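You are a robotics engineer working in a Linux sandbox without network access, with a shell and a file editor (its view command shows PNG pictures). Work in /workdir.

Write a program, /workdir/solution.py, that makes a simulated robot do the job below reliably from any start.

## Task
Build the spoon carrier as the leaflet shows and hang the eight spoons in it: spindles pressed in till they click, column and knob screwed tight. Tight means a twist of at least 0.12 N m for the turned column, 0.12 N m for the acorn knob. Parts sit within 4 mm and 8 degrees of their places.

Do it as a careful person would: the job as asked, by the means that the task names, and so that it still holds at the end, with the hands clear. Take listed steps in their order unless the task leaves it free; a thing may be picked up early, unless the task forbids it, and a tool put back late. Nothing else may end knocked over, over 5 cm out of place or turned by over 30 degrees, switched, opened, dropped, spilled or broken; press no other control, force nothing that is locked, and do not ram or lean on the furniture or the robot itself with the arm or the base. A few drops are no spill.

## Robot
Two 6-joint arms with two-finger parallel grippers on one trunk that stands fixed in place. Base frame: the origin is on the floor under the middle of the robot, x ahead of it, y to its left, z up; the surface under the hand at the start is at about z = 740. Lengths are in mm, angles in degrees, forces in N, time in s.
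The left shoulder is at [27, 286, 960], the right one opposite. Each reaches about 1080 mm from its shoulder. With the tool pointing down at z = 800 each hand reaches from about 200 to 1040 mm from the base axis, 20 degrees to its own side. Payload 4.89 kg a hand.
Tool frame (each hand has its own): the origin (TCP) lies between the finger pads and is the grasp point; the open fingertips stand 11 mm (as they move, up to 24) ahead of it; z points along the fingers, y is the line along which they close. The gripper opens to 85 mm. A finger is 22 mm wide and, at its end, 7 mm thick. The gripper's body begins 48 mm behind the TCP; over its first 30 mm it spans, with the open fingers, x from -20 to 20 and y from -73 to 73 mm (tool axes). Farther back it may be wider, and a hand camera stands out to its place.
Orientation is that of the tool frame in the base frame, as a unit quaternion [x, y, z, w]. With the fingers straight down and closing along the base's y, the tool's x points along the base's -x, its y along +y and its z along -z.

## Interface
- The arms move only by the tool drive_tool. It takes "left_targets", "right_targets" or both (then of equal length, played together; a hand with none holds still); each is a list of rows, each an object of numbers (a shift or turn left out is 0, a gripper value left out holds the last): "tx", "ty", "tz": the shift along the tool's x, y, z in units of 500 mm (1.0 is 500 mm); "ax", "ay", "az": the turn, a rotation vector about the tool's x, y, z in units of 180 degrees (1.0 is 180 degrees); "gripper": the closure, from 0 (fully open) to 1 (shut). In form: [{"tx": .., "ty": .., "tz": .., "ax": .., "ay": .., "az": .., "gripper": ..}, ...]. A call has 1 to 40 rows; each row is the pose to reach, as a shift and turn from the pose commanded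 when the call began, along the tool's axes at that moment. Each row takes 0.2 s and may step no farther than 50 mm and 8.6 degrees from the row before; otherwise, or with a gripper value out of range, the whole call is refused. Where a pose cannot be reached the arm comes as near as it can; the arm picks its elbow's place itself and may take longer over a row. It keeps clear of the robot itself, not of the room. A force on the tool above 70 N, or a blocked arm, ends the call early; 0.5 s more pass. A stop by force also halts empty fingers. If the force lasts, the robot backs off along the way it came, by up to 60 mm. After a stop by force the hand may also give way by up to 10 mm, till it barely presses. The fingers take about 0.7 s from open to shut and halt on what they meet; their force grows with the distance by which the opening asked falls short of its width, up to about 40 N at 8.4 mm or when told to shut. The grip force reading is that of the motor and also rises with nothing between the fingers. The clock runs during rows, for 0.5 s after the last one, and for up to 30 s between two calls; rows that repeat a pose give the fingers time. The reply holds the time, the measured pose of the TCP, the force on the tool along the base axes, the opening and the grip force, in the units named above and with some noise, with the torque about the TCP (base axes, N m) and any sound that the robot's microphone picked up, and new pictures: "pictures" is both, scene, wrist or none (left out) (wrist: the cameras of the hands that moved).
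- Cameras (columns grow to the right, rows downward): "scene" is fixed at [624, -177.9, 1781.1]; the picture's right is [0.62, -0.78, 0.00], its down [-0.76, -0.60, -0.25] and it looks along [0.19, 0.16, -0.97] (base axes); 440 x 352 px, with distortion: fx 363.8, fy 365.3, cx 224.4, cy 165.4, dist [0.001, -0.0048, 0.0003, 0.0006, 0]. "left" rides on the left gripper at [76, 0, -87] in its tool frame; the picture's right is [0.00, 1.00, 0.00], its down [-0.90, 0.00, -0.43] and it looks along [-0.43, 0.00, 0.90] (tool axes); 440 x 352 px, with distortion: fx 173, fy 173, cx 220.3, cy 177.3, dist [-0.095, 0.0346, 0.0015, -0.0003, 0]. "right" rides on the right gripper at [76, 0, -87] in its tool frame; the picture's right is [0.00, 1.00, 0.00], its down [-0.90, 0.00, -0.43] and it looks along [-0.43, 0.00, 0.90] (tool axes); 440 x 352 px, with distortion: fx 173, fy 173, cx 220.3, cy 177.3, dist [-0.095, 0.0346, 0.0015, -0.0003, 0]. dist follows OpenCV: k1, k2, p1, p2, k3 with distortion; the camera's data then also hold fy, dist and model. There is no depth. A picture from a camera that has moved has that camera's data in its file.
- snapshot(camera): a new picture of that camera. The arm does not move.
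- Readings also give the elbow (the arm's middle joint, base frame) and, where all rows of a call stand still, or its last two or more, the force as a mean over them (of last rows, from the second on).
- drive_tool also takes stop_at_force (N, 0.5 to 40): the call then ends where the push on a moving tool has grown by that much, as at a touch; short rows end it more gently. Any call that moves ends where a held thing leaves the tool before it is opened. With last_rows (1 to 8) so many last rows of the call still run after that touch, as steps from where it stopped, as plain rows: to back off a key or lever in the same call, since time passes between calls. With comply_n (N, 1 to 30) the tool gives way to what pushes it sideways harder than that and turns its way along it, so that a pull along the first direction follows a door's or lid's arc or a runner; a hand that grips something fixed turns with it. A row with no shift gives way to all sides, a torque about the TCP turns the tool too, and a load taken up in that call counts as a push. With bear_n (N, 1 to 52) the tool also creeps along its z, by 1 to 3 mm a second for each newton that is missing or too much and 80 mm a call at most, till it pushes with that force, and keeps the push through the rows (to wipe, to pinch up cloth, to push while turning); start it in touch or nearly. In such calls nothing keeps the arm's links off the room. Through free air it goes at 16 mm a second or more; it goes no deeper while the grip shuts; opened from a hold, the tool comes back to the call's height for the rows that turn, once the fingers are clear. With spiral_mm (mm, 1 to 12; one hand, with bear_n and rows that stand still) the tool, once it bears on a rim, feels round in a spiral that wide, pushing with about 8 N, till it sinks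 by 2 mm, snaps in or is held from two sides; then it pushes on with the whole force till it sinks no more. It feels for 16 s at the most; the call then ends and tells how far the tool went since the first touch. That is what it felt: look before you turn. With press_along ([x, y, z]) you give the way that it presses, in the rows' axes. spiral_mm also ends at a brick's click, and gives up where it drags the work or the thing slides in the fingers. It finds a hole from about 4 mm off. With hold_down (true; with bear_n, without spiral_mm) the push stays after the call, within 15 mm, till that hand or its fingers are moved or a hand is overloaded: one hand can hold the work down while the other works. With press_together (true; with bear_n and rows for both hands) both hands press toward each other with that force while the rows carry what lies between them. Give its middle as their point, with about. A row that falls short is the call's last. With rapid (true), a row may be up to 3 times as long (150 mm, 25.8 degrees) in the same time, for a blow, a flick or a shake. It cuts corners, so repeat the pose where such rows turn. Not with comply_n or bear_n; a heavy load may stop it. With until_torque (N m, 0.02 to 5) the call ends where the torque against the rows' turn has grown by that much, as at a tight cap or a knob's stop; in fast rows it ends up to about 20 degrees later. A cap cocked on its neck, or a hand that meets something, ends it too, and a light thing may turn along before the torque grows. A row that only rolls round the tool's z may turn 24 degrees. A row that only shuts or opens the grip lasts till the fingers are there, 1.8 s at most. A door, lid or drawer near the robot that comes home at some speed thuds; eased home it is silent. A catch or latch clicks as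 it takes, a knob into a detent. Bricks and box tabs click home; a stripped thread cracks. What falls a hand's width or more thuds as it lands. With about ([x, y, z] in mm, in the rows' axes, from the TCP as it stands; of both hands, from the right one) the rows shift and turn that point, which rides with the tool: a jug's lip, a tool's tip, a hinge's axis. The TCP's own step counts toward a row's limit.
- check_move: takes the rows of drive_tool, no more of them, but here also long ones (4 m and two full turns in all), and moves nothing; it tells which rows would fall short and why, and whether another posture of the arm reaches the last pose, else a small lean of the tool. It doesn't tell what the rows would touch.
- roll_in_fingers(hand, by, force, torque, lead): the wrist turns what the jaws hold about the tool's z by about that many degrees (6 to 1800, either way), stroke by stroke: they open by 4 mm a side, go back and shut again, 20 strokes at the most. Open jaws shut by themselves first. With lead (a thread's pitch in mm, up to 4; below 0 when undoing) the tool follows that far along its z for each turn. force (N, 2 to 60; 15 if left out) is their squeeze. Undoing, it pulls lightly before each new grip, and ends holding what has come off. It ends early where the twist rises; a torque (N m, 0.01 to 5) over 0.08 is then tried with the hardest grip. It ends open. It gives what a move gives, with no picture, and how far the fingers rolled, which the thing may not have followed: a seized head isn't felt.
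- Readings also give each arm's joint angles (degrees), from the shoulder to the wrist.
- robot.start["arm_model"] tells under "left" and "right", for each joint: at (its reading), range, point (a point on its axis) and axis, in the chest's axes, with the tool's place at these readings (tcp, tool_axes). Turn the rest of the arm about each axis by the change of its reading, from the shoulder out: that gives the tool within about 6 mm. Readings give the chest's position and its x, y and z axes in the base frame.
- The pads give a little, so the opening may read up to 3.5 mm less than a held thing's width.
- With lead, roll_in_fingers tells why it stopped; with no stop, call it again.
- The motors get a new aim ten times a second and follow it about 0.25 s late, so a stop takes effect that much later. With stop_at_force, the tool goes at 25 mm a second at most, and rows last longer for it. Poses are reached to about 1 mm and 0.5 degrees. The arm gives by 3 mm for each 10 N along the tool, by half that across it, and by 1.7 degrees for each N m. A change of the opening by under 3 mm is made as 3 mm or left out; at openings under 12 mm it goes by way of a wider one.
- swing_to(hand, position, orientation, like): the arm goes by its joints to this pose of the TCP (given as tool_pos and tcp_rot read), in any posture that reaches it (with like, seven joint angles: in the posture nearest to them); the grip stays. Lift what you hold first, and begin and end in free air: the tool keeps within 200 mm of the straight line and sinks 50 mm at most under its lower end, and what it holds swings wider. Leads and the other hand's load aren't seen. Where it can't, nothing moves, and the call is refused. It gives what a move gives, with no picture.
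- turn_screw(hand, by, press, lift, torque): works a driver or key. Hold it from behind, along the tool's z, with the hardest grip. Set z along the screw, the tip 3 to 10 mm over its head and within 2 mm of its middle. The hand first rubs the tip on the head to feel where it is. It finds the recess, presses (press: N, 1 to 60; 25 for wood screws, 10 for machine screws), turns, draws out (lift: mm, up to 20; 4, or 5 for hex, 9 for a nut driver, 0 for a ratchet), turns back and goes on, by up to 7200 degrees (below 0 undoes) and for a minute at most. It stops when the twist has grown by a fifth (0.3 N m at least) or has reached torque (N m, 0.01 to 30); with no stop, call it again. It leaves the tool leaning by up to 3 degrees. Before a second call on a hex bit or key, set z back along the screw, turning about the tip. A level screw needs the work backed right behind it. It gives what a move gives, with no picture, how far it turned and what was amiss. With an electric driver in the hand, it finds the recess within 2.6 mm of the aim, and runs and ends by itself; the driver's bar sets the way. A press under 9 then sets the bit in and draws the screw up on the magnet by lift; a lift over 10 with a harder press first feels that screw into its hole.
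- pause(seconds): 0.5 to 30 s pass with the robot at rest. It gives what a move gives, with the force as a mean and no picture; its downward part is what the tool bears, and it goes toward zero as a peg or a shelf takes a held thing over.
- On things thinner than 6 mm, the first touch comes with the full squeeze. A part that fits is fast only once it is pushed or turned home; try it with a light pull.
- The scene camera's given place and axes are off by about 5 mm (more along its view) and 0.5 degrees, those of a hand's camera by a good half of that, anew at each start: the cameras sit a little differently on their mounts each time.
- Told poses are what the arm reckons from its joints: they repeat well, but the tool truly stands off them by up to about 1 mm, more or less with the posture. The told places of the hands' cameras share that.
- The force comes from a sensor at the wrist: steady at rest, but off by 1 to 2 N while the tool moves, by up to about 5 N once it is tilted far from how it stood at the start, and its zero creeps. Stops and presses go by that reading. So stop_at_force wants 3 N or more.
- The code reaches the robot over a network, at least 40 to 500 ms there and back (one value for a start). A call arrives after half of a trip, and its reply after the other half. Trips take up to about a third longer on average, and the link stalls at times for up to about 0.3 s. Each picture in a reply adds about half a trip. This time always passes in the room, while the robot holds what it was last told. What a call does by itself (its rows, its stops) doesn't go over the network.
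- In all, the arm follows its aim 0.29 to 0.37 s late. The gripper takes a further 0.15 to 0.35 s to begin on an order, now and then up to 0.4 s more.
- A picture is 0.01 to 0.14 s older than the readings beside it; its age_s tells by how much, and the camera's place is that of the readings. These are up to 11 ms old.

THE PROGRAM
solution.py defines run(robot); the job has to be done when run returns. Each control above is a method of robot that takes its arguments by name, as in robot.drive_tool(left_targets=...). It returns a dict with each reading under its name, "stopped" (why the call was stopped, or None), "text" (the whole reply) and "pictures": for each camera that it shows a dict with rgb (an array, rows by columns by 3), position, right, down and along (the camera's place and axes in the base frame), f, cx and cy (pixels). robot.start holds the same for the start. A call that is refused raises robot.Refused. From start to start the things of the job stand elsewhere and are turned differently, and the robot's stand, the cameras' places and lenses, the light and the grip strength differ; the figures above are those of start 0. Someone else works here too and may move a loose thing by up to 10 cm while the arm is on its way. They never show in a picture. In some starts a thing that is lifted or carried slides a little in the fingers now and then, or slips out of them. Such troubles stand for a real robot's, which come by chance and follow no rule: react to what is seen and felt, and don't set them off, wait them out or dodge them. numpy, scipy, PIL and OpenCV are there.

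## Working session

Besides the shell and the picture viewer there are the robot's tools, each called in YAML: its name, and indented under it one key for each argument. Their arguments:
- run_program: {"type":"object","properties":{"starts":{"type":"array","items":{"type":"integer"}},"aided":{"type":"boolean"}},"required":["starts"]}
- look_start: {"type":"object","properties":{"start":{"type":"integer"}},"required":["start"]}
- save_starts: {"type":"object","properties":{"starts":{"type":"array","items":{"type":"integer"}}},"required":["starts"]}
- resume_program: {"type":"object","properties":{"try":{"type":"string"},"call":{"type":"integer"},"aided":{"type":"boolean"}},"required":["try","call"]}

Start 0 reads:
clock: 0.0
left_tool_pos: [536.6, 165.6, 1003.9]
left_tcp_rot: [0.001, 1.0, -0.001, 0.002]
left_wrist_force: [0.0, 0.0, 0.0]
left_ft_torque: [0.0, 0.0, 0.0]
left_finger_gap: 85.1
left_finger_force: 0.1
left_joint angles: [13.7, 7.4, 0.0, 102.9, 110.5, 89.9, 13.6]
left_elbow: [111.9, 399.9, 1380.9]
right_tool_pos: [632.4, -267.4, 1092.3]
right_tcp_rot: [0.0, 1.0, 0.0, 0.0]
right_wrist_force: [0.0, 0.0, 0.0]
right_ft_torque: [0.0, 0.0, 0.0]
right_finger_gap: 85.1
right_finger_force: 0.0
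right_joint angles: [1.8, 11.8, 0.0, 84.3, 96.1, 90.0, 1.9]
right_elbow: [147.0, -410.1, 1376.1]
chest position: [-0.0, -0.0, 960.1]
chest axes: [[1.0, 0.0, 0.0], [0.0, 1.0, 0.0], [0.0, 0.0, 1.0]]
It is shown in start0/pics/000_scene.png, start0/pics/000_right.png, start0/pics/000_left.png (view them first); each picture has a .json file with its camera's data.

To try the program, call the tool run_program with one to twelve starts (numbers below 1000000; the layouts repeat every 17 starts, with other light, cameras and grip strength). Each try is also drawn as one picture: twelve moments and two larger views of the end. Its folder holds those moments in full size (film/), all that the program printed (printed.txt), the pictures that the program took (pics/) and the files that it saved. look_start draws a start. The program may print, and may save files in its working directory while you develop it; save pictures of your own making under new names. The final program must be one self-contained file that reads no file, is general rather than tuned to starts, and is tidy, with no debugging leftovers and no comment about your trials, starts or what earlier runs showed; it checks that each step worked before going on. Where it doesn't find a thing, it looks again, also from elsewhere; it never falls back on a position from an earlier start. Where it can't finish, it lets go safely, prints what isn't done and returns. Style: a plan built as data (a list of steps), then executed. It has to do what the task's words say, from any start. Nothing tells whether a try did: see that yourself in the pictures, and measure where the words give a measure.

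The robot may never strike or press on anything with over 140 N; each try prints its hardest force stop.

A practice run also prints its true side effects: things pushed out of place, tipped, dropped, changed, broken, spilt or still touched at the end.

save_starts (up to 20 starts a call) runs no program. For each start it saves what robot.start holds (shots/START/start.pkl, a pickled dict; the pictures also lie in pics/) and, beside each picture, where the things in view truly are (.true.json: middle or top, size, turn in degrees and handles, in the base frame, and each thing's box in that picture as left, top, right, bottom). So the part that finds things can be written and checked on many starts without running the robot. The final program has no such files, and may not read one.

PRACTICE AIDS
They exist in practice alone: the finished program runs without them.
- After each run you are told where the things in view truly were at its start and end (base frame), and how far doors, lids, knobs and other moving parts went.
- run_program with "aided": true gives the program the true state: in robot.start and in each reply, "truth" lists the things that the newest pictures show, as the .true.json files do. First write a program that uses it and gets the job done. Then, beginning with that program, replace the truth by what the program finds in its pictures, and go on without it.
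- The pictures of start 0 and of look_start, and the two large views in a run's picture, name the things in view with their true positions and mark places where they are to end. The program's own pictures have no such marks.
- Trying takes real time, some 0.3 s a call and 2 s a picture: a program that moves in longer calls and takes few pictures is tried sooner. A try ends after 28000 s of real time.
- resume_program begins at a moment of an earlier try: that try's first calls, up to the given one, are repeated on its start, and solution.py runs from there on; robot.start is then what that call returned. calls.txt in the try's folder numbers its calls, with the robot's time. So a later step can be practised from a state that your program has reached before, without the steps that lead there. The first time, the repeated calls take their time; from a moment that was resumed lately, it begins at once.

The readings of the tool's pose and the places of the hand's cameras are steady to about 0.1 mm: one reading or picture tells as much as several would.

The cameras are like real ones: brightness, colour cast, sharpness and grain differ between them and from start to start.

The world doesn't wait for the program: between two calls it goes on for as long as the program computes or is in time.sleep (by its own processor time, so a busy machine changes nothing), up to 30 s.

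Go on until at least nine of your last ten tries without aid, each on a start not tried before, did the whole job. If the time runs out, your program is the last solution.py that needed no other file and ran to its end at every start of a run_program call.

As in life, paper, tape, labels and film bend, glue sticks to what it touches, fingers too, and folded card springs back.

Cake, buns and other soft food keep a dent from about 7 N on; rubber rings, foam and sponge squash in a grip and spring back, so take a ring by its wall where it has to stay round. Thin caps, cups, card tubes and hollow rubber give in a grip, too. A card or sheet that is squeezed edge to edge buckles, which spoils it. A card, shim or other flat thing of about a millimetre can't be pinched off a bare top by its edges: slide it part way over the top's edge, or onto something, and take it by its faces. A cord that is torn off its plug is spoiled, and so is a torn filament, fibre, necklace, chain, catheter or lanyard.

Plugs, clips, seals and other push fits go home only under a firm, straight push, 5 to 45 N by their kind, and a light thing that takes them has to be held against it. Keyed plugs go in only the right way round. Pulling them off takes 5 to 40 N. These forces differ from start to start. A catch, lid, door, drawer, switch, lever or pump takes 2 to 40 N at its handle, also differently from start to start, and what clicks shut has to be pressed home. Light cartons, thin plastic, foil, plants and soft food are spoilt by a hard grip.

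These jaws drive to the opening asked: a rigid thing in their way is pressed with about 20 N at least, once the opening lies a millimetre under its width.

```bash
cd /workdir; ls -laR . | head -50; cat start0/pics/*.json; nproc; free -g; python3 -V
```

```text
.:
total 16
drwxr-xr-x  4 agent agent 4096 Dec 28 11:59 .
drwxr-xr-x 22 root  root  4096 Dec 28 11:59 ..
drwxr-xr-x  2 agent agent 4096 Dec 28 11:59 pics
drwxr-xr-x  3 agent agent 4096 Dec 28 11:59 start0

./pics:
total 8
drwxr-xr-x 2 agent agent 4096 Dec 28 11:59 .
drwxr-xr-x 4 agent agent 4096 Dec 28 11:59 ..

./start0:
total 12
drwxr-xr-x 3 agent agent 4096 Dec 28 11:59 .
drwxr-xr-x 4 agent agent 4096 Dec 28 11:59 ..
drwxr-xr-x 2 agent agent 4096 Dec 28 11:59 pics

./start0/pics:
total 768
drwxr-xr-x 2 agent agent   4096 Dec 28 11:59 .
drwxr-xr-x 3 agent agent   4096 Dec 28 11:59 ..
-rw-r--r-- 1 agent agent    272 Jan  1  1970 000_left.json
-rw-r--r-- 1 agent agent 217569 Jan  1  1970 000_left.png
-rw-r--r-- 1 agent agent    270 Jan  1  1970 000_right.json
-rw-r--r-- 1 agent agent 248950 Jan  1  1970 000_right.png
-rw-r--r-- 1 agent agent    272 Jan  1  1970 000_scene.json
-rw-r--r-- 1 agent agent 293354 Jan  1  1970 000_scene.png
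{"position": [459.9, 165.5, 1090.9], "right": [0.0035, 1.0, -0.002], "down": [0.9021, -0.0022, 0.4316], "along": [0.4316, -0.0033, -0.9021], "f": 173.0, "cx": 220.3, "cy": 177.3, "fy": 173.0, "dist": [-0.095, 0.0346, 0.0015, -0.0003, 0], "model": "radial", "age_s": 0.093}{"position": [557.4, -267.1, 1178.8], "right": [0.0014, 1.0, -0.0], "down": [0.9032, -0.0012, 0.4293], "along": [0.4293, -0.0006, -0.9032], "f": 173.0, "cx": 220.3, "cy": 177.3, "fy": 173.0, "dist": [-0.095, 0.0346, 0.0015, -0.0003, 0], "model": "radial", "age_s": 0.11}{"position": [624.0, -177.9, 1781.1], "right": [0.6246, -0.781, 0.0], "down": [-0.7564, -0.605, -0.2487], "along": [0.1942, 0.1553, -0.9686], "f": 363.8, "cx": 224.4, "cy": 165.4, "fy": 365.3, "dist": [0.001, -0.0048, 0.0003, 0.0006, 0], "model": "radial", "age_s": 0.107}2
               total        used        free      shared  buff/cache   available
Mem:               3           0           3           0           0           3
Swap:              0           0           0
Python 3.13.15
```

View /workdir/start0/pics/000_scene.png

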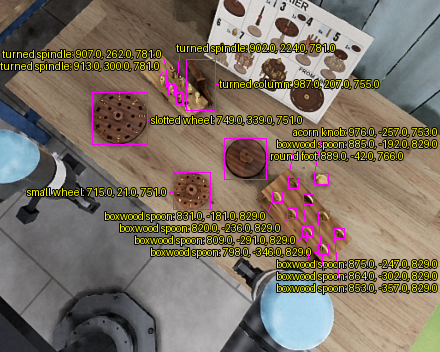

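View /workdir/start0/pics/000_right.png

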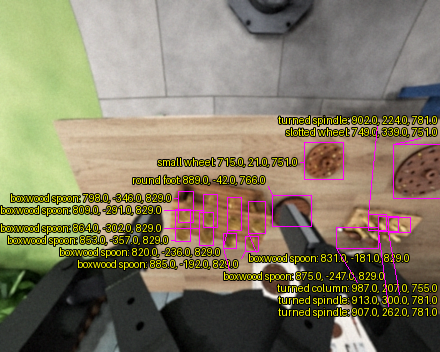

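View /workdir/start0/pics/000_left.png

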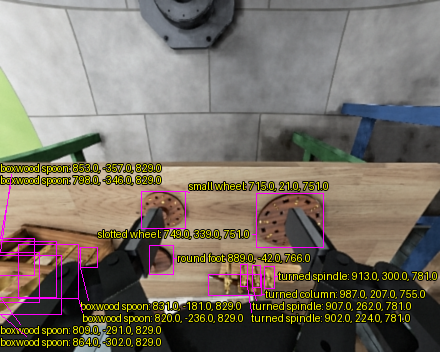

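save_starts:
  starts: [0,1,2,3,4,5,6,7,8,9,10,11,12,13,14,15,16]

```text
shots/0: start.pkl, pics/000_scene.true.json, pics/000_right.true.json, pics/000_left.true.json
shots/1: start.pkl, pics/000_scene.true.json, pics/000_right.true.json, pics/000_left.true.json
shots/2: start.pkl, pics/000_scene.true.json, pics/000_right.true.json, pics/000_left.true.json
shots/3: start.pkl, pics/000_scene.true.json, pics/000_right.true.json, pics/000_left.true.json
shots/4: start.pkl, pics/000_scene.true.json, pics/000_right.true.json, pics/000_left.true.json
shots/5: start.pkl, pics/000_scene.true.json, pics/000_right.true.json, pics/000_left.true.json
shots/6: start.pkl, pics/000_scene.true.json, pics/000_right.true.json, pics/000_left.true.json
shots/7: start.pkl, pics/000_scene.true.json, pics/000_right.true.json, pics/000_left.true.json
shots/8: start.pkl, pics/000_scene.true.json, pics/000_right.true.json, pics/000_left.true.json
shots/9: start.pkl, pics/000_scene.true.json, pics/000_right.true.json, pics/000_left.true.json
shots/10: start.pkl, pics/000_scene.true.json, pics/000_right.true.json, pics/000_left.true.json
shots/11: start.pkl, pics/000_scene.true.json, pics/000_right.true.json, pics/000_left.true.json
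shots/12: start.pkl, pics/000_scene.true.json, pics/000_right.true.json, pics/000_left.true.json
shots/13: start.pkl, pics/000_scene.true.json, pics/000_right.true.json, pics/000_left.true.json
shots/14: start.pkl, pics/000_scene.true.json, pics/000_right.true.json, pics/000_left.true.json
shots/15: start.pkl, pics/000_scene.true.json, pics/000_right.true.json, pics/000_left.true.json
shots/16: start.pkl, pics/000_scene.true.json, pics/000_right.true.json, pics/000_left.true.json
```

```bash
cd /workdir; ls -R shots/0; cat shots/0/pics/000_scene.true.json; python3 -c "
import pickle
s=pickle.load(open('shots/0/start.pkl','rb'))
for k,v in s.items():
    if k=='pictures':
        for c,p in v.items(): print(c,{a:(b.shape if a=='rgb' else b) for a,b in p.items()})
    else: print(k,':',v)
"; pip list 2>/dev/null
```

```text
shots/0:
pics
start.pkl

shots/0/pics:
000_left.json
000_left.png
000_left.true.json
000_right.json
000_right.png
000_right.true.json
000_scene.json
000_scene.png
000_scene.true.json
{"time_s": 0.0, "things": [{"name": "round foot", "centre": [889.0, -42.0, 766.0], "size": [124.0, 124.0, 52.0], "yaw": -79.0, "tilt": 0, "foot_top_z": [740.0, 792.0], "box": [224, 138, 266, 179]}, {"name": "slotted wheel", "centre": [749.0, 339.0, 751.0], "size": [165.0, 165.0, 22.0], "yaw": -71.0, "tilt": 0, "foot_top_z": [740.0, 762.0], "box": [92, 92, 147, 144]}, {"name": "small wheel", "centre": [715.0, 21.0, 751.0], "size": [104.0, 104.0, 22.0], "yaw": -55.0, "tilt": 0, "foot_top_z": [740.0, 762.0], "box": [173, 172, 210, 209]}, {"name": "boxwood spoon", "centre": [831.0, -181.0, 829.0], "size": [31.0, 8.0, 130.0], "yaw": -101.0, "tilt": 0, "foot_top_z": [764.0, 894.0], "box": [272, 191, 282, 202]}, {"name": "boxwood spoon", "centre": [820.0, -236.0, 829.0], "size":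 [31.0, 8.0, 130.0], "yaw": -101.0, "tilt": 0, "foot_top_z": [764.0, 894.0], "box": [287, 208, 296, 219]}, {"name": "boxwood spoon", "centre": [809.0, -291.0, 829.0], "size": [31.0, 8.0, 130.0], "yaw": -101.0, "tilt": 0, "foot_top_z": [764.0, 894.0], "box": [302, 226, 312, 236]}, {"name": "boxwood spoon", "centre": [798.0, -346.0, 829.0], "size": [31.0, 8.0, 130.0], "yaw": -101.0, "tilt": 0, "foot_top_z": [764.0, 894.0], "box": [318, 243, 328, 254]}, {"name": "boxwood spoon", "centre": [885.0, -192.0, 829.0], "size": [31.0, 8.0, 130.0], "yaw": -101.0, "tilt": 0, "foot_top_z": [764.0, 894.0], "box": [288, 177, 298, 188]}, {"name": "boxwood spoon", "centre": [875.0, -247.0, 829.0], "size": [31.0, 8.0, 130.0], "yaw": -101.0, "tilt": 0, "foot_top_z": [764.0, 894.0], "box": [303, 194, 313, 204]}, {"name": "boxwood spoon", "centre": [864.0, -302.0, 829.0], "size": [31.0, 8.0, 130.0], "yaw": -101.0, "tilt": 0, "foot_top_z": [764.0, 894.0], "box": [318, 211, 329, 221]}, {"name": "boxwood spoon", "centre": [853.0, -357.0, 829.0], "size": [31.0, 8.0, 130.0], "yaw": -101.0, "tilt": 0, "foot_top_z": [764.0, 894.0], "box": [334, 228, 344, 238]}, {"name": "turned column", "centre": [987.0, 207.0, 755.0], "size": [30.0, 30.0, 177.0], "yaw": 155.0, "tilt": 90, "foot_top_z": [737.0, 772.0], "box": [186, 59, 215, 110]}, {"name": "acorn knob", "centre": [976.0, -257.0, 753.0], "size": [27.0, 27.0, 38.0], "yaw": -86.0, "tilt": 90, "foot_top_z": [740.0, 767.0], "box": [314, 173, 328, 184]}, {"name": "turned spindle", "centre": [913.0, 300.0, 781.0], "size": [14.0, 14.0, 69.0], "yaw": -98.0, "tilt": 0, "foot_top_z": [747.0, 816.0], "box": [159, 75, 166, 87]}, {"name": "turned spindle", "centre": [907.0, 262.0, 781.0], "size": [14.0, 14.0, 69.0], "yaw": -98.0, "tilt": 0, "foot_top_z": [747.0,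 816.0], "box": [168, 84, 174, 95]}, {"name": "turned spindle", "centre": [902.0, 224.0, 781.0], "size": [14.0, 14.0, 69.0], "yaw": -98.0, "tilt": 0, "foot_top_z": [747.0, 816.0], "box": [176, 92, 182, 104]}]}stopped : None
text : clock: 0.0
left_tool_pos: [536.6, 165.6, 1003.9]
left_tcp_rot: [0.001, 1.0, -0.001, 0.002]
left_wrist_force: [0.0, 0.0, 0.0]
left_ft_torque: [0.0, 0.0, 0.0]
left_finger_gap: 85.1
left_finger_force: 0.1
left_joint angles: [13.7, 7.4, 0.0, 102.9, 110.5, 89.9, 13.6]
left_elbow: [111.9, 399.9, 1380.9]
right_tool_pos: [632.4, -267.4, 1092.3]
right_tcp_rot: [0.0, 1.0, 0.0, 0.0]
right_wrist_force: [0.0, 0.0, 0.0]
right_ft_torque: [0.0, 0.0, 0.0]
right_finger_gap: 85.1
right_finger_force: 0.0
right_joint angles: [1.8, 11.8, 0.0, 84.3, 96.1, 90.0, 1.9]
right_elbow: [147.0, -410.1, 1376.1]
chest position: [-0.0, -0.0, 960.1]
chest axes: [[1.0, 0.0, 0.0], [0.0, 1.0, 0.0], [0.0, 0.0, 1.0]]
clock : 0.0
left_tool_pos : [536.6, 165.6, 1003.9]
left_tcp_rot : [0.001, 1.0, -0.001, 0.002]
left_wrist_force : [0.0, 0.0, 0.0]
left_ft_torque : [0.0, 0.0, 0.0]
left_finger_gap : 85.1
left_finger_force : 0.1
left_joint angles : [13.7, 7.4, 0.0, 102.9, 110.5, 89.9, 13.6]
left_elbow : [111.9, 399.9, 1380.9]
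right_tool_pos : [632.4, -267.4, 1092.3]
right_tcp_rot : [0.0, 1.0, 0.0, 0.0]
right_wrist_force : [0.0, 0.0, 0.0]
right_ft_torque : [0.0, 0.0, 0.0]
right_finger_gap : 85.1
right_finger_force : 0.0
right_joint angles : [1.8, 11.8, 0.0, 84.3, 96.1, 90.0, 1.9]
right_elbow : [147.0, -410.1, 1376.1]
chest position : [-0.0, -0.0, 960.1]
chest axes : [[1.0, 0.0, 0.0], [0.0, 1.0, 0.0], [0.0, 0.0, 1.0]]
scene {'position': array([ 624. , -177.9, 1781.1]), 'right': array([ 0.6246, -0.781 ,  0.    ]), 'down': array([-0.7564, -0.605 , -0.2487]), 'along': array([ 0.1942,  0.1553, -0.9686]), 'f': 363.8, 'cx': 224.4, 'cy': 165.4, 'fy': 365.3, 'dist': array([ 0.001 , -0.0048,  0.0003,  0.0006,  0.    ]), 'model': 'radial', 'age_s': 0.107, 'rgb': (352, 440, 3)}
right {'position': array([ 557.4, -267.1, 1178.8]), 'right': array([ 0.0014,  1.    , -0.    ]), 'down': array([ 0.9032, -0.0012,  0.4293]), 'along': array([ 4.293e-01, -6.000e-04, -9.032e-01]), 'f': 173.0, 'cx': 220.3, 'cy': 177.3, 'fy': 173.0, 'dist': array([-0.095 ,  0.0346,  0.0015, -0.0003,  0.    ]), 'model': 'radial', 'age_s': 0.11, 'rgb': (352, 440, 3)}
left {'position': array([ 459.9,  165.5, 1090.9]), 'right': array([ 0.0035,  1.    , -0.002 ]), 'down': array([ 0.9021, -0.0022,  0.4316]), 'along': array([ 0.4316, -0.0033, -0.9021]), 'f': 173.0, 'cx': 220.3, 'cy': 177.3, 'fy': 173.0, 'dist': array([-0.095 ,  0.0346,  0.0015, -0.0003,  0.    ]), 'model': 'radial', 'age_s': 0.093, 'rgb': (352, 440, 3)}
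arm_model : {'left': {'at': [13.71, 7.41, 0.0, 102.87, 110.46, 89.95, 13.58], 'range': [[-170.0, 170.0], [-95.0, 112.0], [0.0, 0.0], [2.0, 164.0], [-66.0, 273.0], [-170.0, 170.0], [-175.0, 175.0]], 'point': [[60.0, 420.0, 0.0], [27.3, 285.9, 0.0], [27.3, 285.9, 0.0], [111.6, 400.2, 421.5], [468.8, 313.1, 285.6], [438.7, 189.7, 285.6], [536.2, 165.9, 185.9]], 'axis': [[0.0, 0.0, -1.0], [0.2369, 0.9715, 0.0], [0.0, 0.0, 0.0], [0.2369, 0.9715, 0.0], [-0.2369, -0.9715, 0.0], [0.9715, -0.2369, 0.0033], [-0.003, 0.0016, 1.0]], 'slides': [False, False, False, False, False, False, False], 'tcp': [536.6, 165.6, 43.9], 'tool_axes': [[-1.0, 0.0022, -0.003], [0.0022, 1.0, -0.0016], [0.003, -0.0016, -1.0]]}, 'right': {'at': [1.84, 11.83, 0.0, 84.29, 96.13, 89.98, 1.85], 'range': [[-170.0, 170.0], [-95.0, 112.0], [0.0, 0.0], [2.0, 164.0], [-66.0, 273.0], [-170.0, 170.0], [-175.0, 175.0]], 'point': [[60.0, -420.0, 0.0], [55.6, -282.1, 0.0], [55.6, -282.1, 0.0], [146.8, -410.2, 416.0], [536.4, -397.7, 374.2], [532.3, -270.8, 374.2], [632.3, -267.5, 274.2]], 'axis': [[0.0, 0.0, 1.0], [-0.0321, 0.9995, 0.0], [0.0, 0.0, 0.0], [-0.0321, 0.9995, 0.0], [0.0321, -0.9995, 0.0], [-0.9995, -0.0321, -0.0002], [0.0002, 0.0003, -1.0]], 'slides': [False, False, False, False, False, False, False], 'tcp': [632.3, -267.5, 132.2], 'tool_axes': [[-1.0, 0.0002, -0.0002], [0.0002, 1.0, 0.0003], [0.0002, 0.0003, -1.0]]}}
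```

```bash
cd /workdir; mkdir -p tmp; python3 -c "
import pickle,cv2,numpy as np
ims=[]
for i in range(17):
    s=pickle.load(open(f'shots/{i}/start.pkl','rb'))
    ims.append(s['pictures']['scene']['rgb'][:,:,::-1])
cv2.imwrite('tmp/s0.png',cv2.resize(ims[0],None,fx=3.5,fy=3.5,interpolation=cv2.INTER_CUBIC))
ims.append(ims[0]*0)
cv2.imwrite('tmp/all1.png',np.vstack([np.hstack(ims[r*3:r*3+3]) for r in range(3)]))
cv2.imwrite('tmp/all2.png',np.vstack([np.hstack(ims[r*3:r*3+3]) for r in range(3,6)]))
"
```

```text
(no output)
```

View /workdir/tmp/s0.png

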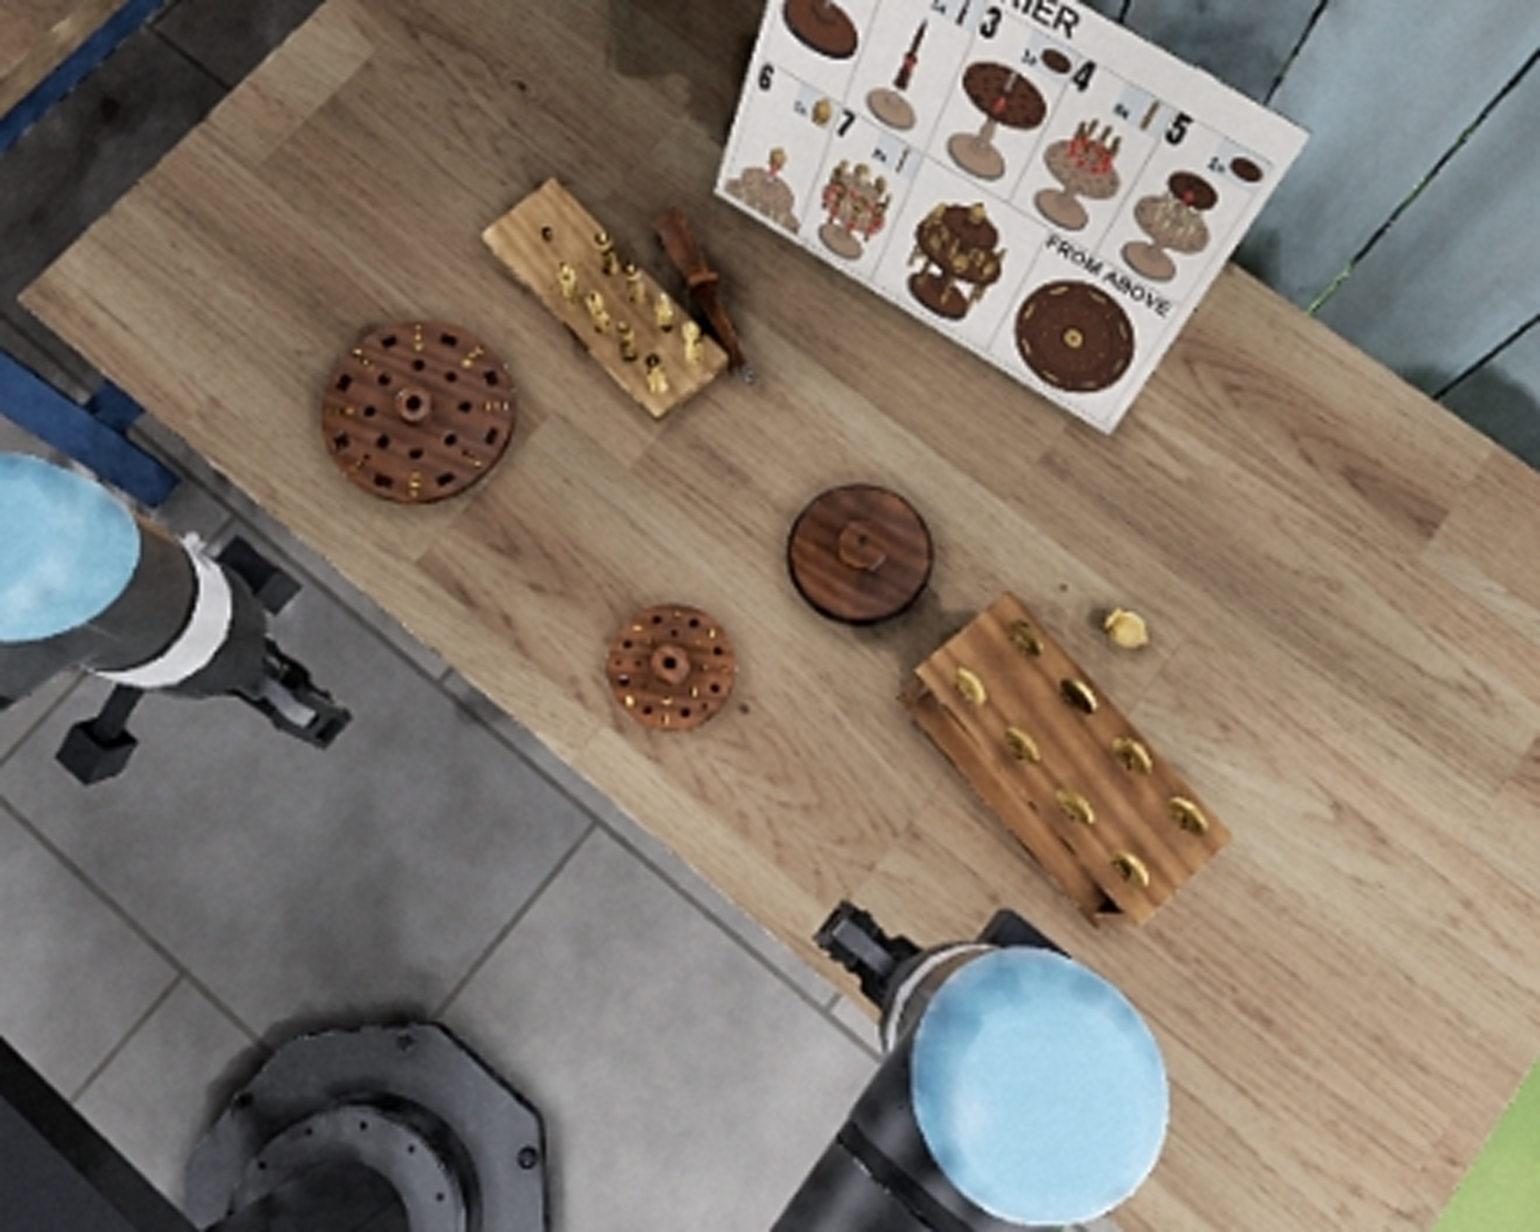

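View /workdir/tmp/all1.png

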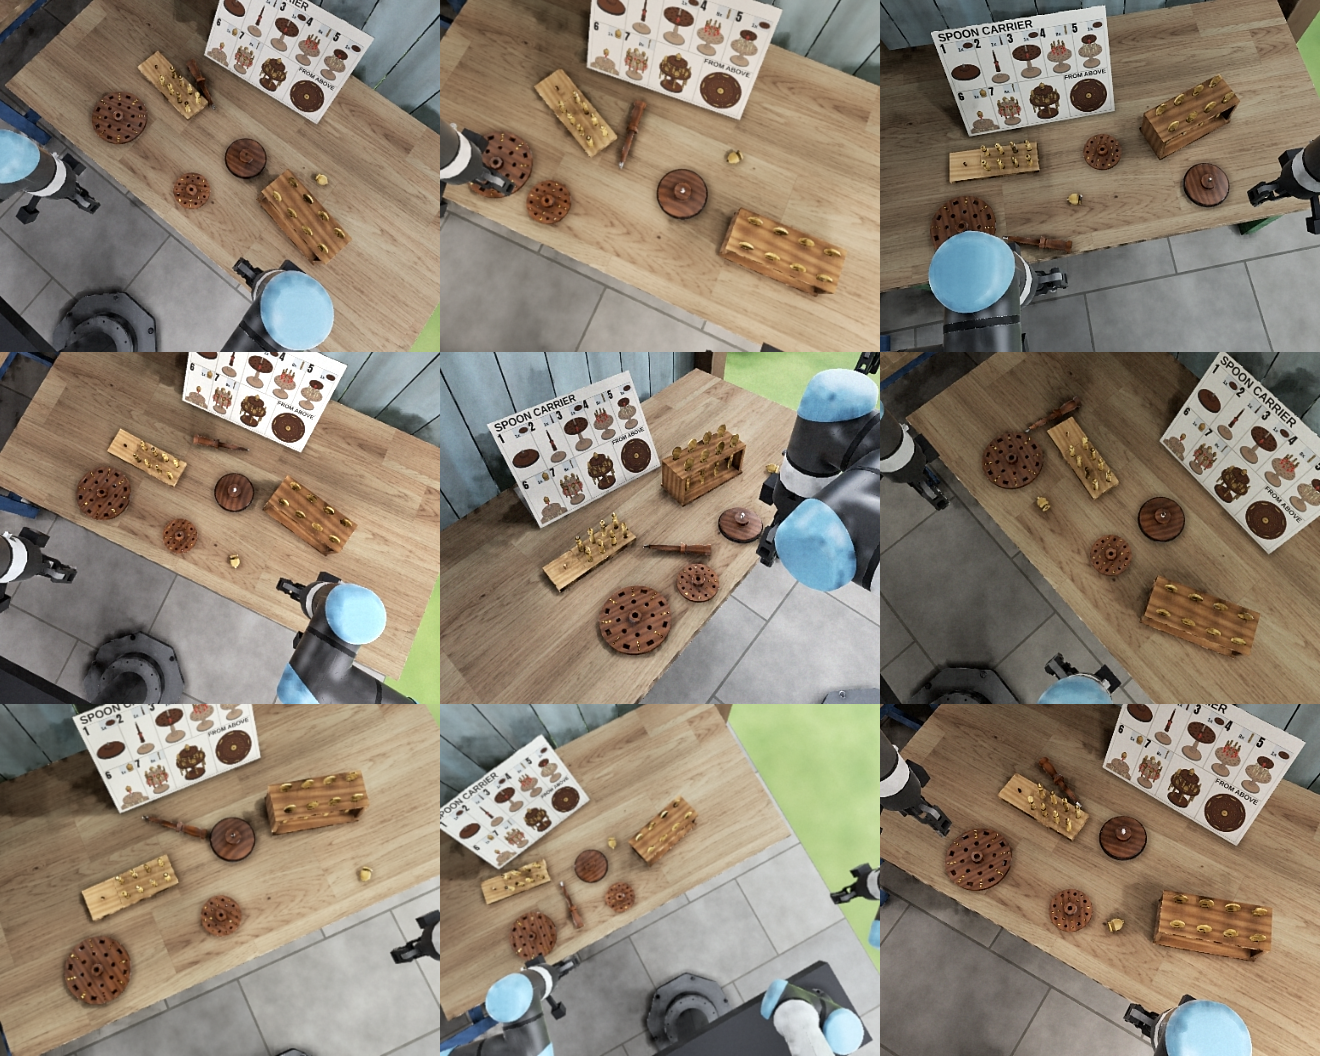

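View /workdir/tmp/all2.png

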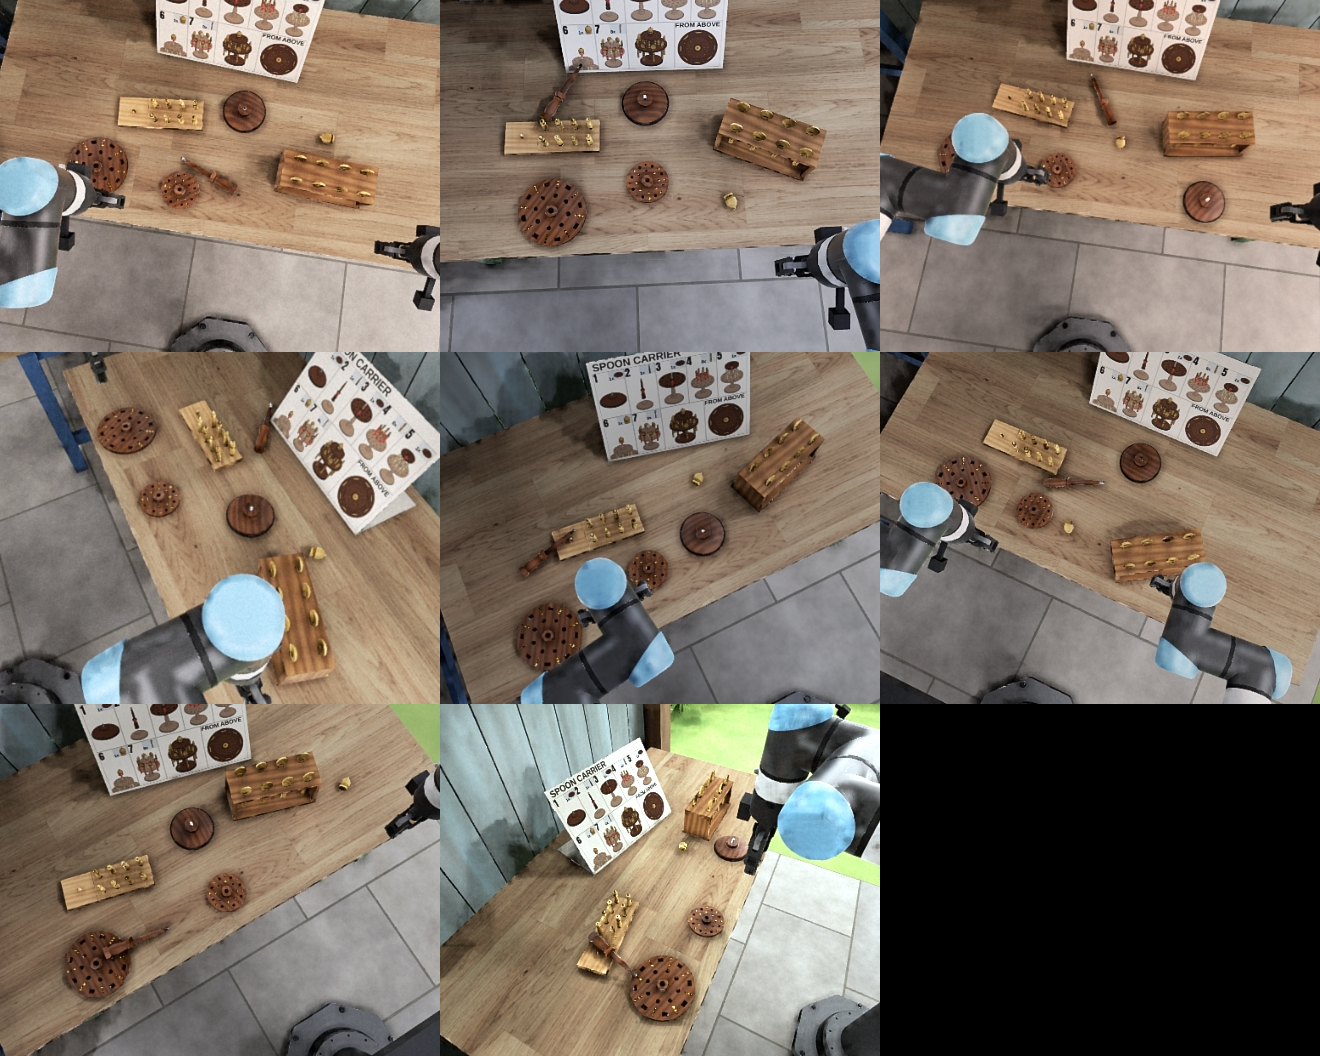

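```bash
cd /workdir; python3 -c "
import json,pickle
for i in range(17):
    print('---',i)
    seen={}
    for c in ['scene','left','right']:
        t=json.load(open(f'shots/{i}/pics/000_{c}.true.json'))
        for th in t['things']:
            seen[(th['name'],tuple(th['centre']))]=th
    s=pickle.load(open(f'shots/{i}/start.pkl','rb'))
    print(s['left_tool_pos'],s['right_tool_pos'],s['chest position'],s['pictures']['scene']['position'],s['pictures']['scene']['f'],s['pictures']['left']['f'],s['pictures']['right']['f'])
    n=0;m=0
    for k,th in seen.items():
        if th['name']=='boxwood spoon':
            n+=1
            if n>1: continue
        if th['name']=='turned spindle':
            m+=1
            if m>1: continue
        print('  ',th['name'],th['centre'],th['size'],th['yaw'],th['tilt'],th['foot_top_z'],{a:b for a,b in th.items() if a not in ('name','centre','size','yaw','tilt','foot_top_z','box')})
    print('  n',n,m)
"; python3 -c "import scipy,cv2,numpy;print(scipy.__version__,cv2.__version__,numpy.__version__)"; python3 -c "import mujoco" ; python3 -c "import matplotlib"; python3 -c "import torch"; python3 -c "import sklearn"; which gcc g++
```

```text
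--- 0
[536.6, 165.6, 1003.9] [632.4, -267.4, 1092.3] [-0.0, -0.0, 960.1] [ 624.  -177.9 1781.1] 363.8 173.0 173.0
   round foot [889.0, -42.0, 766.0] [124.0, 124.0, 52.0] -79.0 0 [740.0, 792.0] {}
   slotted wheel [749.0, 339.0, 751.0] [165.0, 165.0, 22.0] -71.0 0 [740.0, 762.0] {}
   small wheel [715.0, 21.0, 751.0] [104.0, 104.0, 22.0] -55.0 0 [740.0, 762.0] {}
   boxwood spoon [831.0, -181.0, 829.0] [31.0, 8.0, 130.0] -101.0 0 [764.0, 894.0] {}
   turned column [987.0, 207.0, 755.0] [30.0, 30.0, 177.0] 155.0 90 [737.0, 772.0] {}
   acorn knob [976.0, -257.0, 753.0] [27.0, 27.0, 38.0] -86.0 90 [740.0, 767.0] {}
   turned spindle [913.0, 300.0, 781.0] [14.0, 14.0, 69.0] -98.0 0 [747.0, 816.0] {}
  n 8 3
--- 1
[662.3, 274.1, 1009.9] [557.1, -266.0, 1111.2] [-0.0, 0.0, 960.0] [ 612.1 -104.6 1829.4] 452.6 173.0 173.0
   round foot [844.0, -57.0, 766.0] [124.0, 124.0, 52.0] 92.0 0 [740.0, 792.0] {}
   slotted wheel [726.0, 386.0, 751.0] [165.0, 165.0, 22.0] 88.0 0 [740.0, 762.0] {}
   small wheel [694.0, 228.0, 751.0] [104.0, 104.0, 22.0] -87.0 0 [740.0, 762.0] {}
   boxwood spoon [771.0, -227.0, 829.0] [31.0, 8.0, 130.0] -89.0 0 [764.0, 894.0] {}
   turned column [925.0, 119.0, 755.0] [30.0, 30.0, 177.0] -171.0 90 [740.0, 770.0] {}
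   acorn knob [976.0, -137.0, 753.0] [27.0, 27.0, 38.0] 142.0 90 [740.0, 767.0] {}
   turned spindle [914.0, 298.0, 781.0] [14.0, 14.0, 69.0] -117.0 0 [747.0, 816.0] {}
  n 8 3
--- 2
[496.1, 261.2, 1108.9] [588.0, -240.8, 1012.3] [-0.1, 0.1, 959.8] [ 414.3  147.6 1799.1] 408.2 173.0 173.0
   round foot [712.0, -194.0, 766.0] [124.0, 124.0, 52.0] -174.0 0 [740.0, 792.0] {}
   slotted wheel [718.0, 458.0, 751.0] [165.0, 165.0, 22.0] -168.0 0 [740.0, 762.0] {}
   small wheel [860.0, 64.0, 751.0] [104.0, 104.0, 22.0] -31.0 0 [740.0, 762.0] {}
   boxwood spoon [843.0, -113.0, 829.0] [31.0, 8.0, 130.0] -71.0 0 [764.0, 894.0] {}
   turned column [643.0, 275.0, 755.0] [30.0, 30.0, 177.0] 71.0 90 [740.0, 770.0] {}
   acorn knob [737.0, 163.0, 753.0] [27.0, 27.0, 38.0] 75.0 90 [740.0, 767.0] {}
   turned spindle [862.0, 377.0, 781.0] [14.0, 14.0, 69.0] -93.0 0 [747.0, 816.0] {}
  n 8 3
--- 3
[533.6, 171.4, 1100.7] [692.7, -336.5, 1044.5] [0.1, 0.2, 960.0] [ 668.7 -142.3 1802.9] 347.4 173.0 173.0
   round foot [899.0, -79.0, 766.0] [124.0, 124.0, 52.0] -172.0 0 [740.0, 792.0] {}
   slotted wheel [720.0, 287.0, 751.0] [165.0, 165.0, 22.0] 171.0 0 [740.0, 762.0] {}
   small wheel [704.0, 13.0, 751.0] [104.0, 104.0, 22.0] -11.0 0 [740.0, 762.0] {}
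   boxwood spoon [907.0, -222.0, 829.0] [31.0, 8.0, 130.0] -101.0 0 [764.0, 894.0] {}
   turned column [1019.0, 22.0, 755.0] [30.0, 30.0, 177.0] -76.0 90 [740.0, 770.0] {}
   acorn knob [706.0, -172.0, 753.0] [27.0, 27.0, 38.0] -148.0 90 [740.0, 767.0] {}
   turned spindle [859.0, 233.0, 781.0] [14.0, 14.0, 69.0] -92.0 0 [747.0, 816.0] {}
  n 8 3
--- 4
[517.9, 213.7, 1053.2] [606.7, -304.4, 1098.6] [0.1, 0.2, 960.2] [ 417.9  624.5 1578.6] 379.4 173.0 173.0
   round foot [697.0, -8.0, 766.0] [124.0, 124.0, 52.0] -163.0 0 [740.0, 792.0] {}
   slotted wheel [724.0, 386.0, 751.0] [165.0, 165.0, 22.0] -108.0 0 [740.0, 762.0] {}
   small wheel [674.0, 215.0, 751.0] [104.0, 104.0, 22.0] -1.0 0 [740.0, 762.0] {}
   boxwood spoon [881.0, 4.0, 829.0] [31.0, 8.0, 130.0] -102.0 0 [764.0, 894.0] {}
   turned column [775.0, 176.0, 755.0] [30.0, 30.0, 177.0] 37.0 90 [740.0, 770.0] {}
   acorn knob [748.0, -257.0, 753.0] [27.0, 27.0, 38.0] 16.0 90 [740.0, 767.0] {}
   turned spindle [919.0, 351.0, 781.0] [14.0, 14.0, 69.0] -97.0 0 [747.0, 816.0] {}
  n 8 3
--- 5
[544.7, 284.7, 1061.2] [526.7, -191.0, 1108.0] [-0.0, -0.0, 960.0] [ 588.1 -168.5 1798.4] 425.7 173.0 173.0
   round foot [927.0, -17.0, 766.0] [124.0, 124.0, 52.0] -26.0 0 [740.0, 792.0] {}
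   slotted wheel [745.0, 382.0, 751.0] [165.0, 165.0, 22.0] -99.0 0 [740.0, 762.0] {}
   small wheel [763.0, 3.0, 751.0] [104.0, 104.0, 22.0] -169.0 0 [740.0, 762.0] {}
   boxwood spoon [742.0, -187.0, 829.0] [31.0, 8.0, 130.0] -63.0 0 [764.0, 894.0] {}
   turned column [912.0, 408.0, 755.0] [30.0, 30.0, 177.0] 81.0 90 [737.0, 772.0] {}
   acorn knob [724.0, 228.0, 753.0] [27.0, 27.0, 38.0] 84.0 90 [740.0, 767.0] {}
   turned spindle [873.0, 275.0, 781.0] [14.0, 14.0, 69.0] -99.0 0 [747.0, 816.0] {}
  n 8 3
--- 6
[425.1, 547.4, 1052.3] [493.7, -347.1, 1008.9] [0.2, -0.1, 960.0] [ 603.4   32.1 1988.7] 474.6 173.0 173.0
   round foot [910.0, -124.0, 766.0] [124.0, 124.0, 52.0] 107.0 0 [740.0, 792.0] {}
   slotted wheel [734.0, 329.0, 751.0] [165.0, 165.0, 22.0] 16.0 0 [740.0, 762.0] {}
   small wheel [734.0, -14.0, 751.0] [104.0, 104.0, 22.0] -142.0 0 [740.0, 762.0] {}
   boxwood spoon [895.0, -269.0, 829.0] [31.0, 8.0, 130.0] -104.0 0 [764.0, 894.0] {}
   turned column [1006.0, 6.0, 755.0] [30.0, 30.0, 177.0] 50.0 90 [740.0, 770.0] {}
   acorn knob [678.0, -404.0, 753.0] [27.0, 27.0, 38.0] 133.0 90 [740.0, 767.0] {}
   turned spindle [877.0, 190.0, 781.0] [14.0, 14.0, 69.0] -89.0 0 [747.0, 816.0] {}
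  n 8 3
--- 7
[570.4, 177.4, 1058.1] [388.4, -625.1, 1036.6] [0.1, -0.1, 960.1] [ 567.7 -147.  1989.9] 339.5 173.0 173.0
   round foot [848.0, 12.0, 766.0] [124.0, 124.0, 52.0] -79.0 0 [740.0, 792.0] {}
   slotted wheel [722.0, 309.0, 751.0] [165.0, 165.0, 22.0] 178.0 0 [740.0, 762.0] {}
   small wheel [698.0, -31.0, 751.0] [104.0, 104.0, 22.0] -89.0 0 [740.0, 762.0] {}
   boxwood spoon [777.0, -203.0, 829.0] [31.0, 8.0, 130.0] -75.0 0 [764.0, 894.0] {}
   turned column [756.0, 137.0, 755.0] [30.0, 30.0, 177.0] -3.0 90 [740.0, 770.0] {}
   acorn knob [884.0, -95.0, 753.0] [27.0, 27.0, 38.0] 161.0 90 [740.0, 767.0] {}
   turned spindle [907.0, 296.0, 781.0] [14.0, 14.0, 69.0] -97.0 0 [747.0, 816.0] {}
  n 8 3
--- 8
[675.5, 315.1, 1033.9] [555.6, -255.4, 1056.2] [0.1, 0.1, 960.1] [ 520.3 -165.2 1755.8] 430.0 173.0 173.0
   round foot [947.0, 19.0, 766.0] [124.0, 124.0, 52.0] -78.0 0 [740.0, 792.0] {}
   slotted wheel [717.0, 314.0, 751.0] [165.0, 165.0, 22.0] 153.0 0 [740.0, 762.0] {}
   small wheel [715.0, 41.0, 751.0] [104.0, 104.0, 22.0] 37.0 0 [740.0, 762.0] {}
   boxwood spoon [776.0, -198.0, 829.0] [31.0, 8.0, 130.0] -71.0 0 [764.0, 894.0] {}
   turned column [1004.0, 239.0, 755.0] [30.0, 30.0, 177.0] -24.0 90 [736.0, 774.0] {}
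   acorn knob [737.0, -75.0, 753.0] [27.0, 27.0, 38.0] -42.0 90 [740.0, 767.0] {}
   turned spindle [903.0, 264.0, 781.0] [14.0, 14.0, 69.0] -94.0 0 [747.0, 816.0] {}
  n 8 3
--- 9
[652.8, 348.5, 1048.6] [643.9, -295.9, 1005.8] [0.1, -0.0, 960.0] [ 648.1   83.7 1832.9] 391.0 173.0 173.0
   round foot [965.0, 71.0, 766.0] [124.0, 124.0, 52.0] 75.0 0 [740.0, 792.0] {}
   slotted wheel [744.0, 456.0, 751.0] [165.0, 165.0, 22.0] 20.0 0 [740.0, 762.0] {}
   small wheel [715.0, 216.0, 751.0] [104.0, 104.0, 22.0] -52.0 0 [740.0, 762.0] {}
   boxwood spoon [777.0, -81.0, 829.0] [31.0, 8.0, 130.0] -93.0 0 [764.0, 894.0] {}
   turned column [769.0, 145.0, 755.0] [30.0, 30.0, 177.0] 67.0 90 [740.0, 770.0] {}
   acorn knob [922.0, -169.0, 753.0] [27.0, 27.0, 38.0] 87.0 90 [740.0, 767.0] {}
   turned spindle [898.0, 319.0, 781.0] [14.0, 14.0, 69.0] -84.0 0 [747.0, 816.0] {}
  n 8 3
--- 10
[384.0, 619.7, 1059.2] [520.9, -206.7, 1078.6] [0.1, -0.0, 960.1] [ 465.1   50.9 1947.6] 492.5 173.0 173.0
   round foot [984.0, 77.0, 766.0] [124.0, 124.0, 52.0] 92.0 0 [740.0, 792.0] {}
   slotted wheel [706.0, 317.0, 751.0] [165.0, 165.0, 22.0] -34.0 0 [740.0, 762.0] {}
   small wheel [772.0, 79.0, 751.0] [104.0, 104.0, 22.0] 94.0 0 [740.0, 762.0] {}
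   boxwood spoon [860.0, -134.0, 829.0] [31.0, 8.0, 130.0] -113.0 0 [764.0, 894.0] {}
   turned column [1016.0, 288.0, 770.0] [30.0, 30.0, 177.0] -70.0 91 [754.0, 786.0] {}
   acorn knob [709.0, -126.0, 753.0] [27.0, 27.0, 38.0] -157.0 90 [740.0, 767.0] {}
   turned spindle [878.0, 334.0, 781.0] [14.0, 14.0, 69.0] -91.0 0 [747.0, 816.0] {}
  n 8 3
--- 11
[627.6, 191.9, 1029.7] [606.9, -392.8, 1098.3] [0.1, -0.1, 960.0] [ 470.5  -14.5 1852.1] 380.0 173.0 173.0
   round foot [687.0, -292.0, 766.0] [124.0, 124.0, 52.0] 144.0 0 [740.0, 792.0] {}
   slotted wheel [729.0, 429.0, 751.0] [165.0, 165.0, 22.0] -150.0 0 [740.0, 762.0] {}
   small wheel [722.0, 149.0, 751.0] [104.0, 104.0, 22.0] 37.0 0 [740.0, 762.0] {}
   boxwood spoon [841.0, -193.0, 829.0] [31.0, 8.0, 130.0] -82.0 0 [764.0, 894.0] {}
   turned column [965.0, 50.0, 755.0] [30.0, 30.0, 177.0] 30.0 90 [740.0, 770.0] {}
   acorn knob [829.0, -26.0, 753.0] [27.0, 27.0, 38.0] -174.0 90 [740.0, 767.0] {}
   turned spindle [895.0, 276.0, 781.0] [14.0, 14.0, 69.0] -98.0 0 [747.0, 816.0] {}
  n 8 3
--- 12
[661.5, 375.0, 1068.8] [655.6, -285.4, 1012.8] [0.1, -0.1, 960.0] [ 594.5 -375.8 1676.7] 419.9 173.0 173.0
   round foot [886.0, 68.0, 766.0] [124.0, 124.0, 52.0] -116.0 0 [740.0, 792.0] {}
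   slotted wheel [701.0, 472.0, 751.0] [165.0, 165.0, 22.0] 34.0 0 [740.0, 762.0] {}
   small wheel [697.0, 217.0, 751.0] [104.0, 104.0, 22.0] 71.0 0 [740.0, 762.0] {}
   boxwood spoon [828.0, -126.0, 829.0] [31.0, 8.0, 130.0] -107.0 0 [764.0, 894.0] {}
   turned column [1059.0, 303.0, 755.0] [30.0, 30.0, 177.0] 140.0 90 [734.0, 776.0] {}
   acorn knob [980.0, -101.0, 753.0] [27.0, 27.0, 38.0] -42.0 90 [740.0, 767.0] {}
   turned spindle [884.0, 365.0, 781.0] [14.0, 14.0, 69.0] -89.0 0 [747.0, 816.0] {}
  n 8 3
--- 13
[644.5, 367.0, 1034.6] [397.2, -595.7, 1078.4] [0.0, 0.2, 959.9] [ 479.6  336.3 2047.9] 492.5 173.0 173.0
   round foot [776.0, 86.0, 766.0] [124.0, 124.0, 52.0] 96.0 0 [740.0, 792.0] {}
   slotted wheel [703.0, 564.0, 751.0] [165.0, 165.0, 22.0] 155.0 0 [740.0, 762.0] {}
   small wheel [751.0, 260.0, 751.0] [104.0, 104.0, 22.0] 154.0 0 [740.0, 762.0] {}
   boxwood spoon [800.0, -111.0, 829.0] [31.0, 8.0, 130.0] -72.0 0 [764.0, 894.0] {}
   turned column [909.0, 482.0, 761.0] [30.0, 30.0, 177.0] 30.0 86 [736.0, 786.0] {}
   acorn knob [925.0, 23.0, 753.0] [27.0, 27.0, 38.0] -54.0 90 [740.0, 767.0] {}
   turned spindle [884.0, 358.0, 781.0] [14.0, 14.0, 69.0] -96.0 0 [747.0, 816.0] {}
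  n 8 3
--- 14
[570.2, 239.0, 1071.8] [652.1, -236.1, 1009.6] [-0.1, 0.1, 960.1] [ 505.5 -123.8 2133.6] 492.5 173.0 173.0
   round foot [998.0, -7.0, 766.0] [124.0, 124.0, 52.0] -94.0 0 [740.0, 792.0] {}
   slotted wheel [721.0, 444.0, 751.0] [165.0, 165.0, 22.0] -132.0 0 [740.0, 762.0] {}
   small wheel [737.0, 215.0, 751.0] [104.0, 104.0, 22.0] -1.0 0 [740.0, 762.0] {}
   boxwood spoon [687.0, -101.0, 829.0] [31.0, 8.0, 130.0] -57.0 0 [764.0, 894.0] {}
   turned column [859.0, 143.0, 755.0] [30.0, 30.0, 177.0] -155.0 90 [737.0, 774.0] {}
   acorn knob [730.0, 101.0, 753.0] [27.0, 27.0, 38.0] -153.0 90 [740.0, 767.0] {}
   turned spindle [879.0, 341.0, 781.0] [14.0, 14.0, 69.0] -89.0 0 [747.0, 816.0] {}
  n 8 3
--- 15
[385.9, 626.7, 1048.9] [573.1, -241.0, 1086.8] [0.0, 0.2, 960.0] [ 478.9  241.  1961.6] 459.1 173.0 173.0
   round foot [904.0, 106.0, 766.0] [124.0, 124.0, 52.0] 3.0 0 [740.0, 792.0] {}
   slotted wheel [708.0, 500.0, 751.0] [165.0, 165.0, 22.0] -173.0 0 [740.0, 762.0] {}
   small wheel [700.0, 116.0, 751.0] [104.0, 104.0, 22.0] -159.0 0 [740.0, 762.0] {}
   boxwood spoon [880.0, -47.0, 829.0] [31.0, 8.0, 130.0] -107.0 0 [764.0, 894.0] {}
   turned column [706.0, 381.0, 756.0] [30.0, 30.0, 177.0] -158.0 98 [726.0, 787.0] {}
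   acorn knob [797.0, -336.0, 753.0] [27.0, 27.0, 38.0] -58.0 90 [740.0, 767.0] {}
   turned spindle [868.0, 398.0, 781.0] [14.0, 14.0, 69.0] -103.0 0 [747.0, 816.0] {}
  n 8 3
--- 16
[591.9, 161.9, 1106.6] [611.7, -383.0, 1088.4] [-0.1, -0.1, 959.7] [ 554.3  645.1 1576.6] 326.6 173.0 173.0
   round foot [715.0, -196.0, 766.0] [124.0, 124.0, 52.0] -84.0 0 [740.0, 792.0] {}
   slotted wheel [706.0, 359.0, 751.0] [165.0, 165.0, 22.0] -103.0 0 [740.0, 762.0] {}
   small wheel [680.0, 125.0, 751.0] [104.0, 104.0, 22.0] 21.0 0 [740.0, 762.0] {}
   boxwood spoon [828.0, -233.0, 829.0] [31.0, 8.0, 130.0] -90.0 0 [764.0, 894.0] {}
   turned column [855.0, 353.0, 771.0] [30.0, 30.0, 177.0] 129.0 90 [756.0, 786.0] {}
   acorn knob [871.0, -120.0, 753.0] [27.0, 27.0, 38.0] -69.0 90 [740.0, 767.0] {}
   turned spindle [888.0, 301.0, 781.0] [14.0, 14.0, 69.0] -81.0 0 [747.0, 816.0] {}
  n 8 3
1.16.1 4.12.0 2.3.5Traceback (most recent call last):
  File "<string>", line 1, in <module>
    import matplotlib
ModuleNotFoundError: No module named 'matplotlib'
Traceback (most recent call last):
  File "<string>", line 1, in <module>
    import torch
ModuleNotFoundError: No module named 'torch'
Traceback (most recent call last):
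  File "<string>", line 1, in <module>
    import sklearn
ModuleNotFoundError: No module named 'sklearn'
which: no gcc in (/usr/local/sbin:/usr/local/bin:/usr/sbin:/usr/bin:/sbin:/bin)
which: no g++ in (/usr/local/sbin:/usr/local/bin:/usr/sbin:/usr/bin:/sbin:/bin)
```

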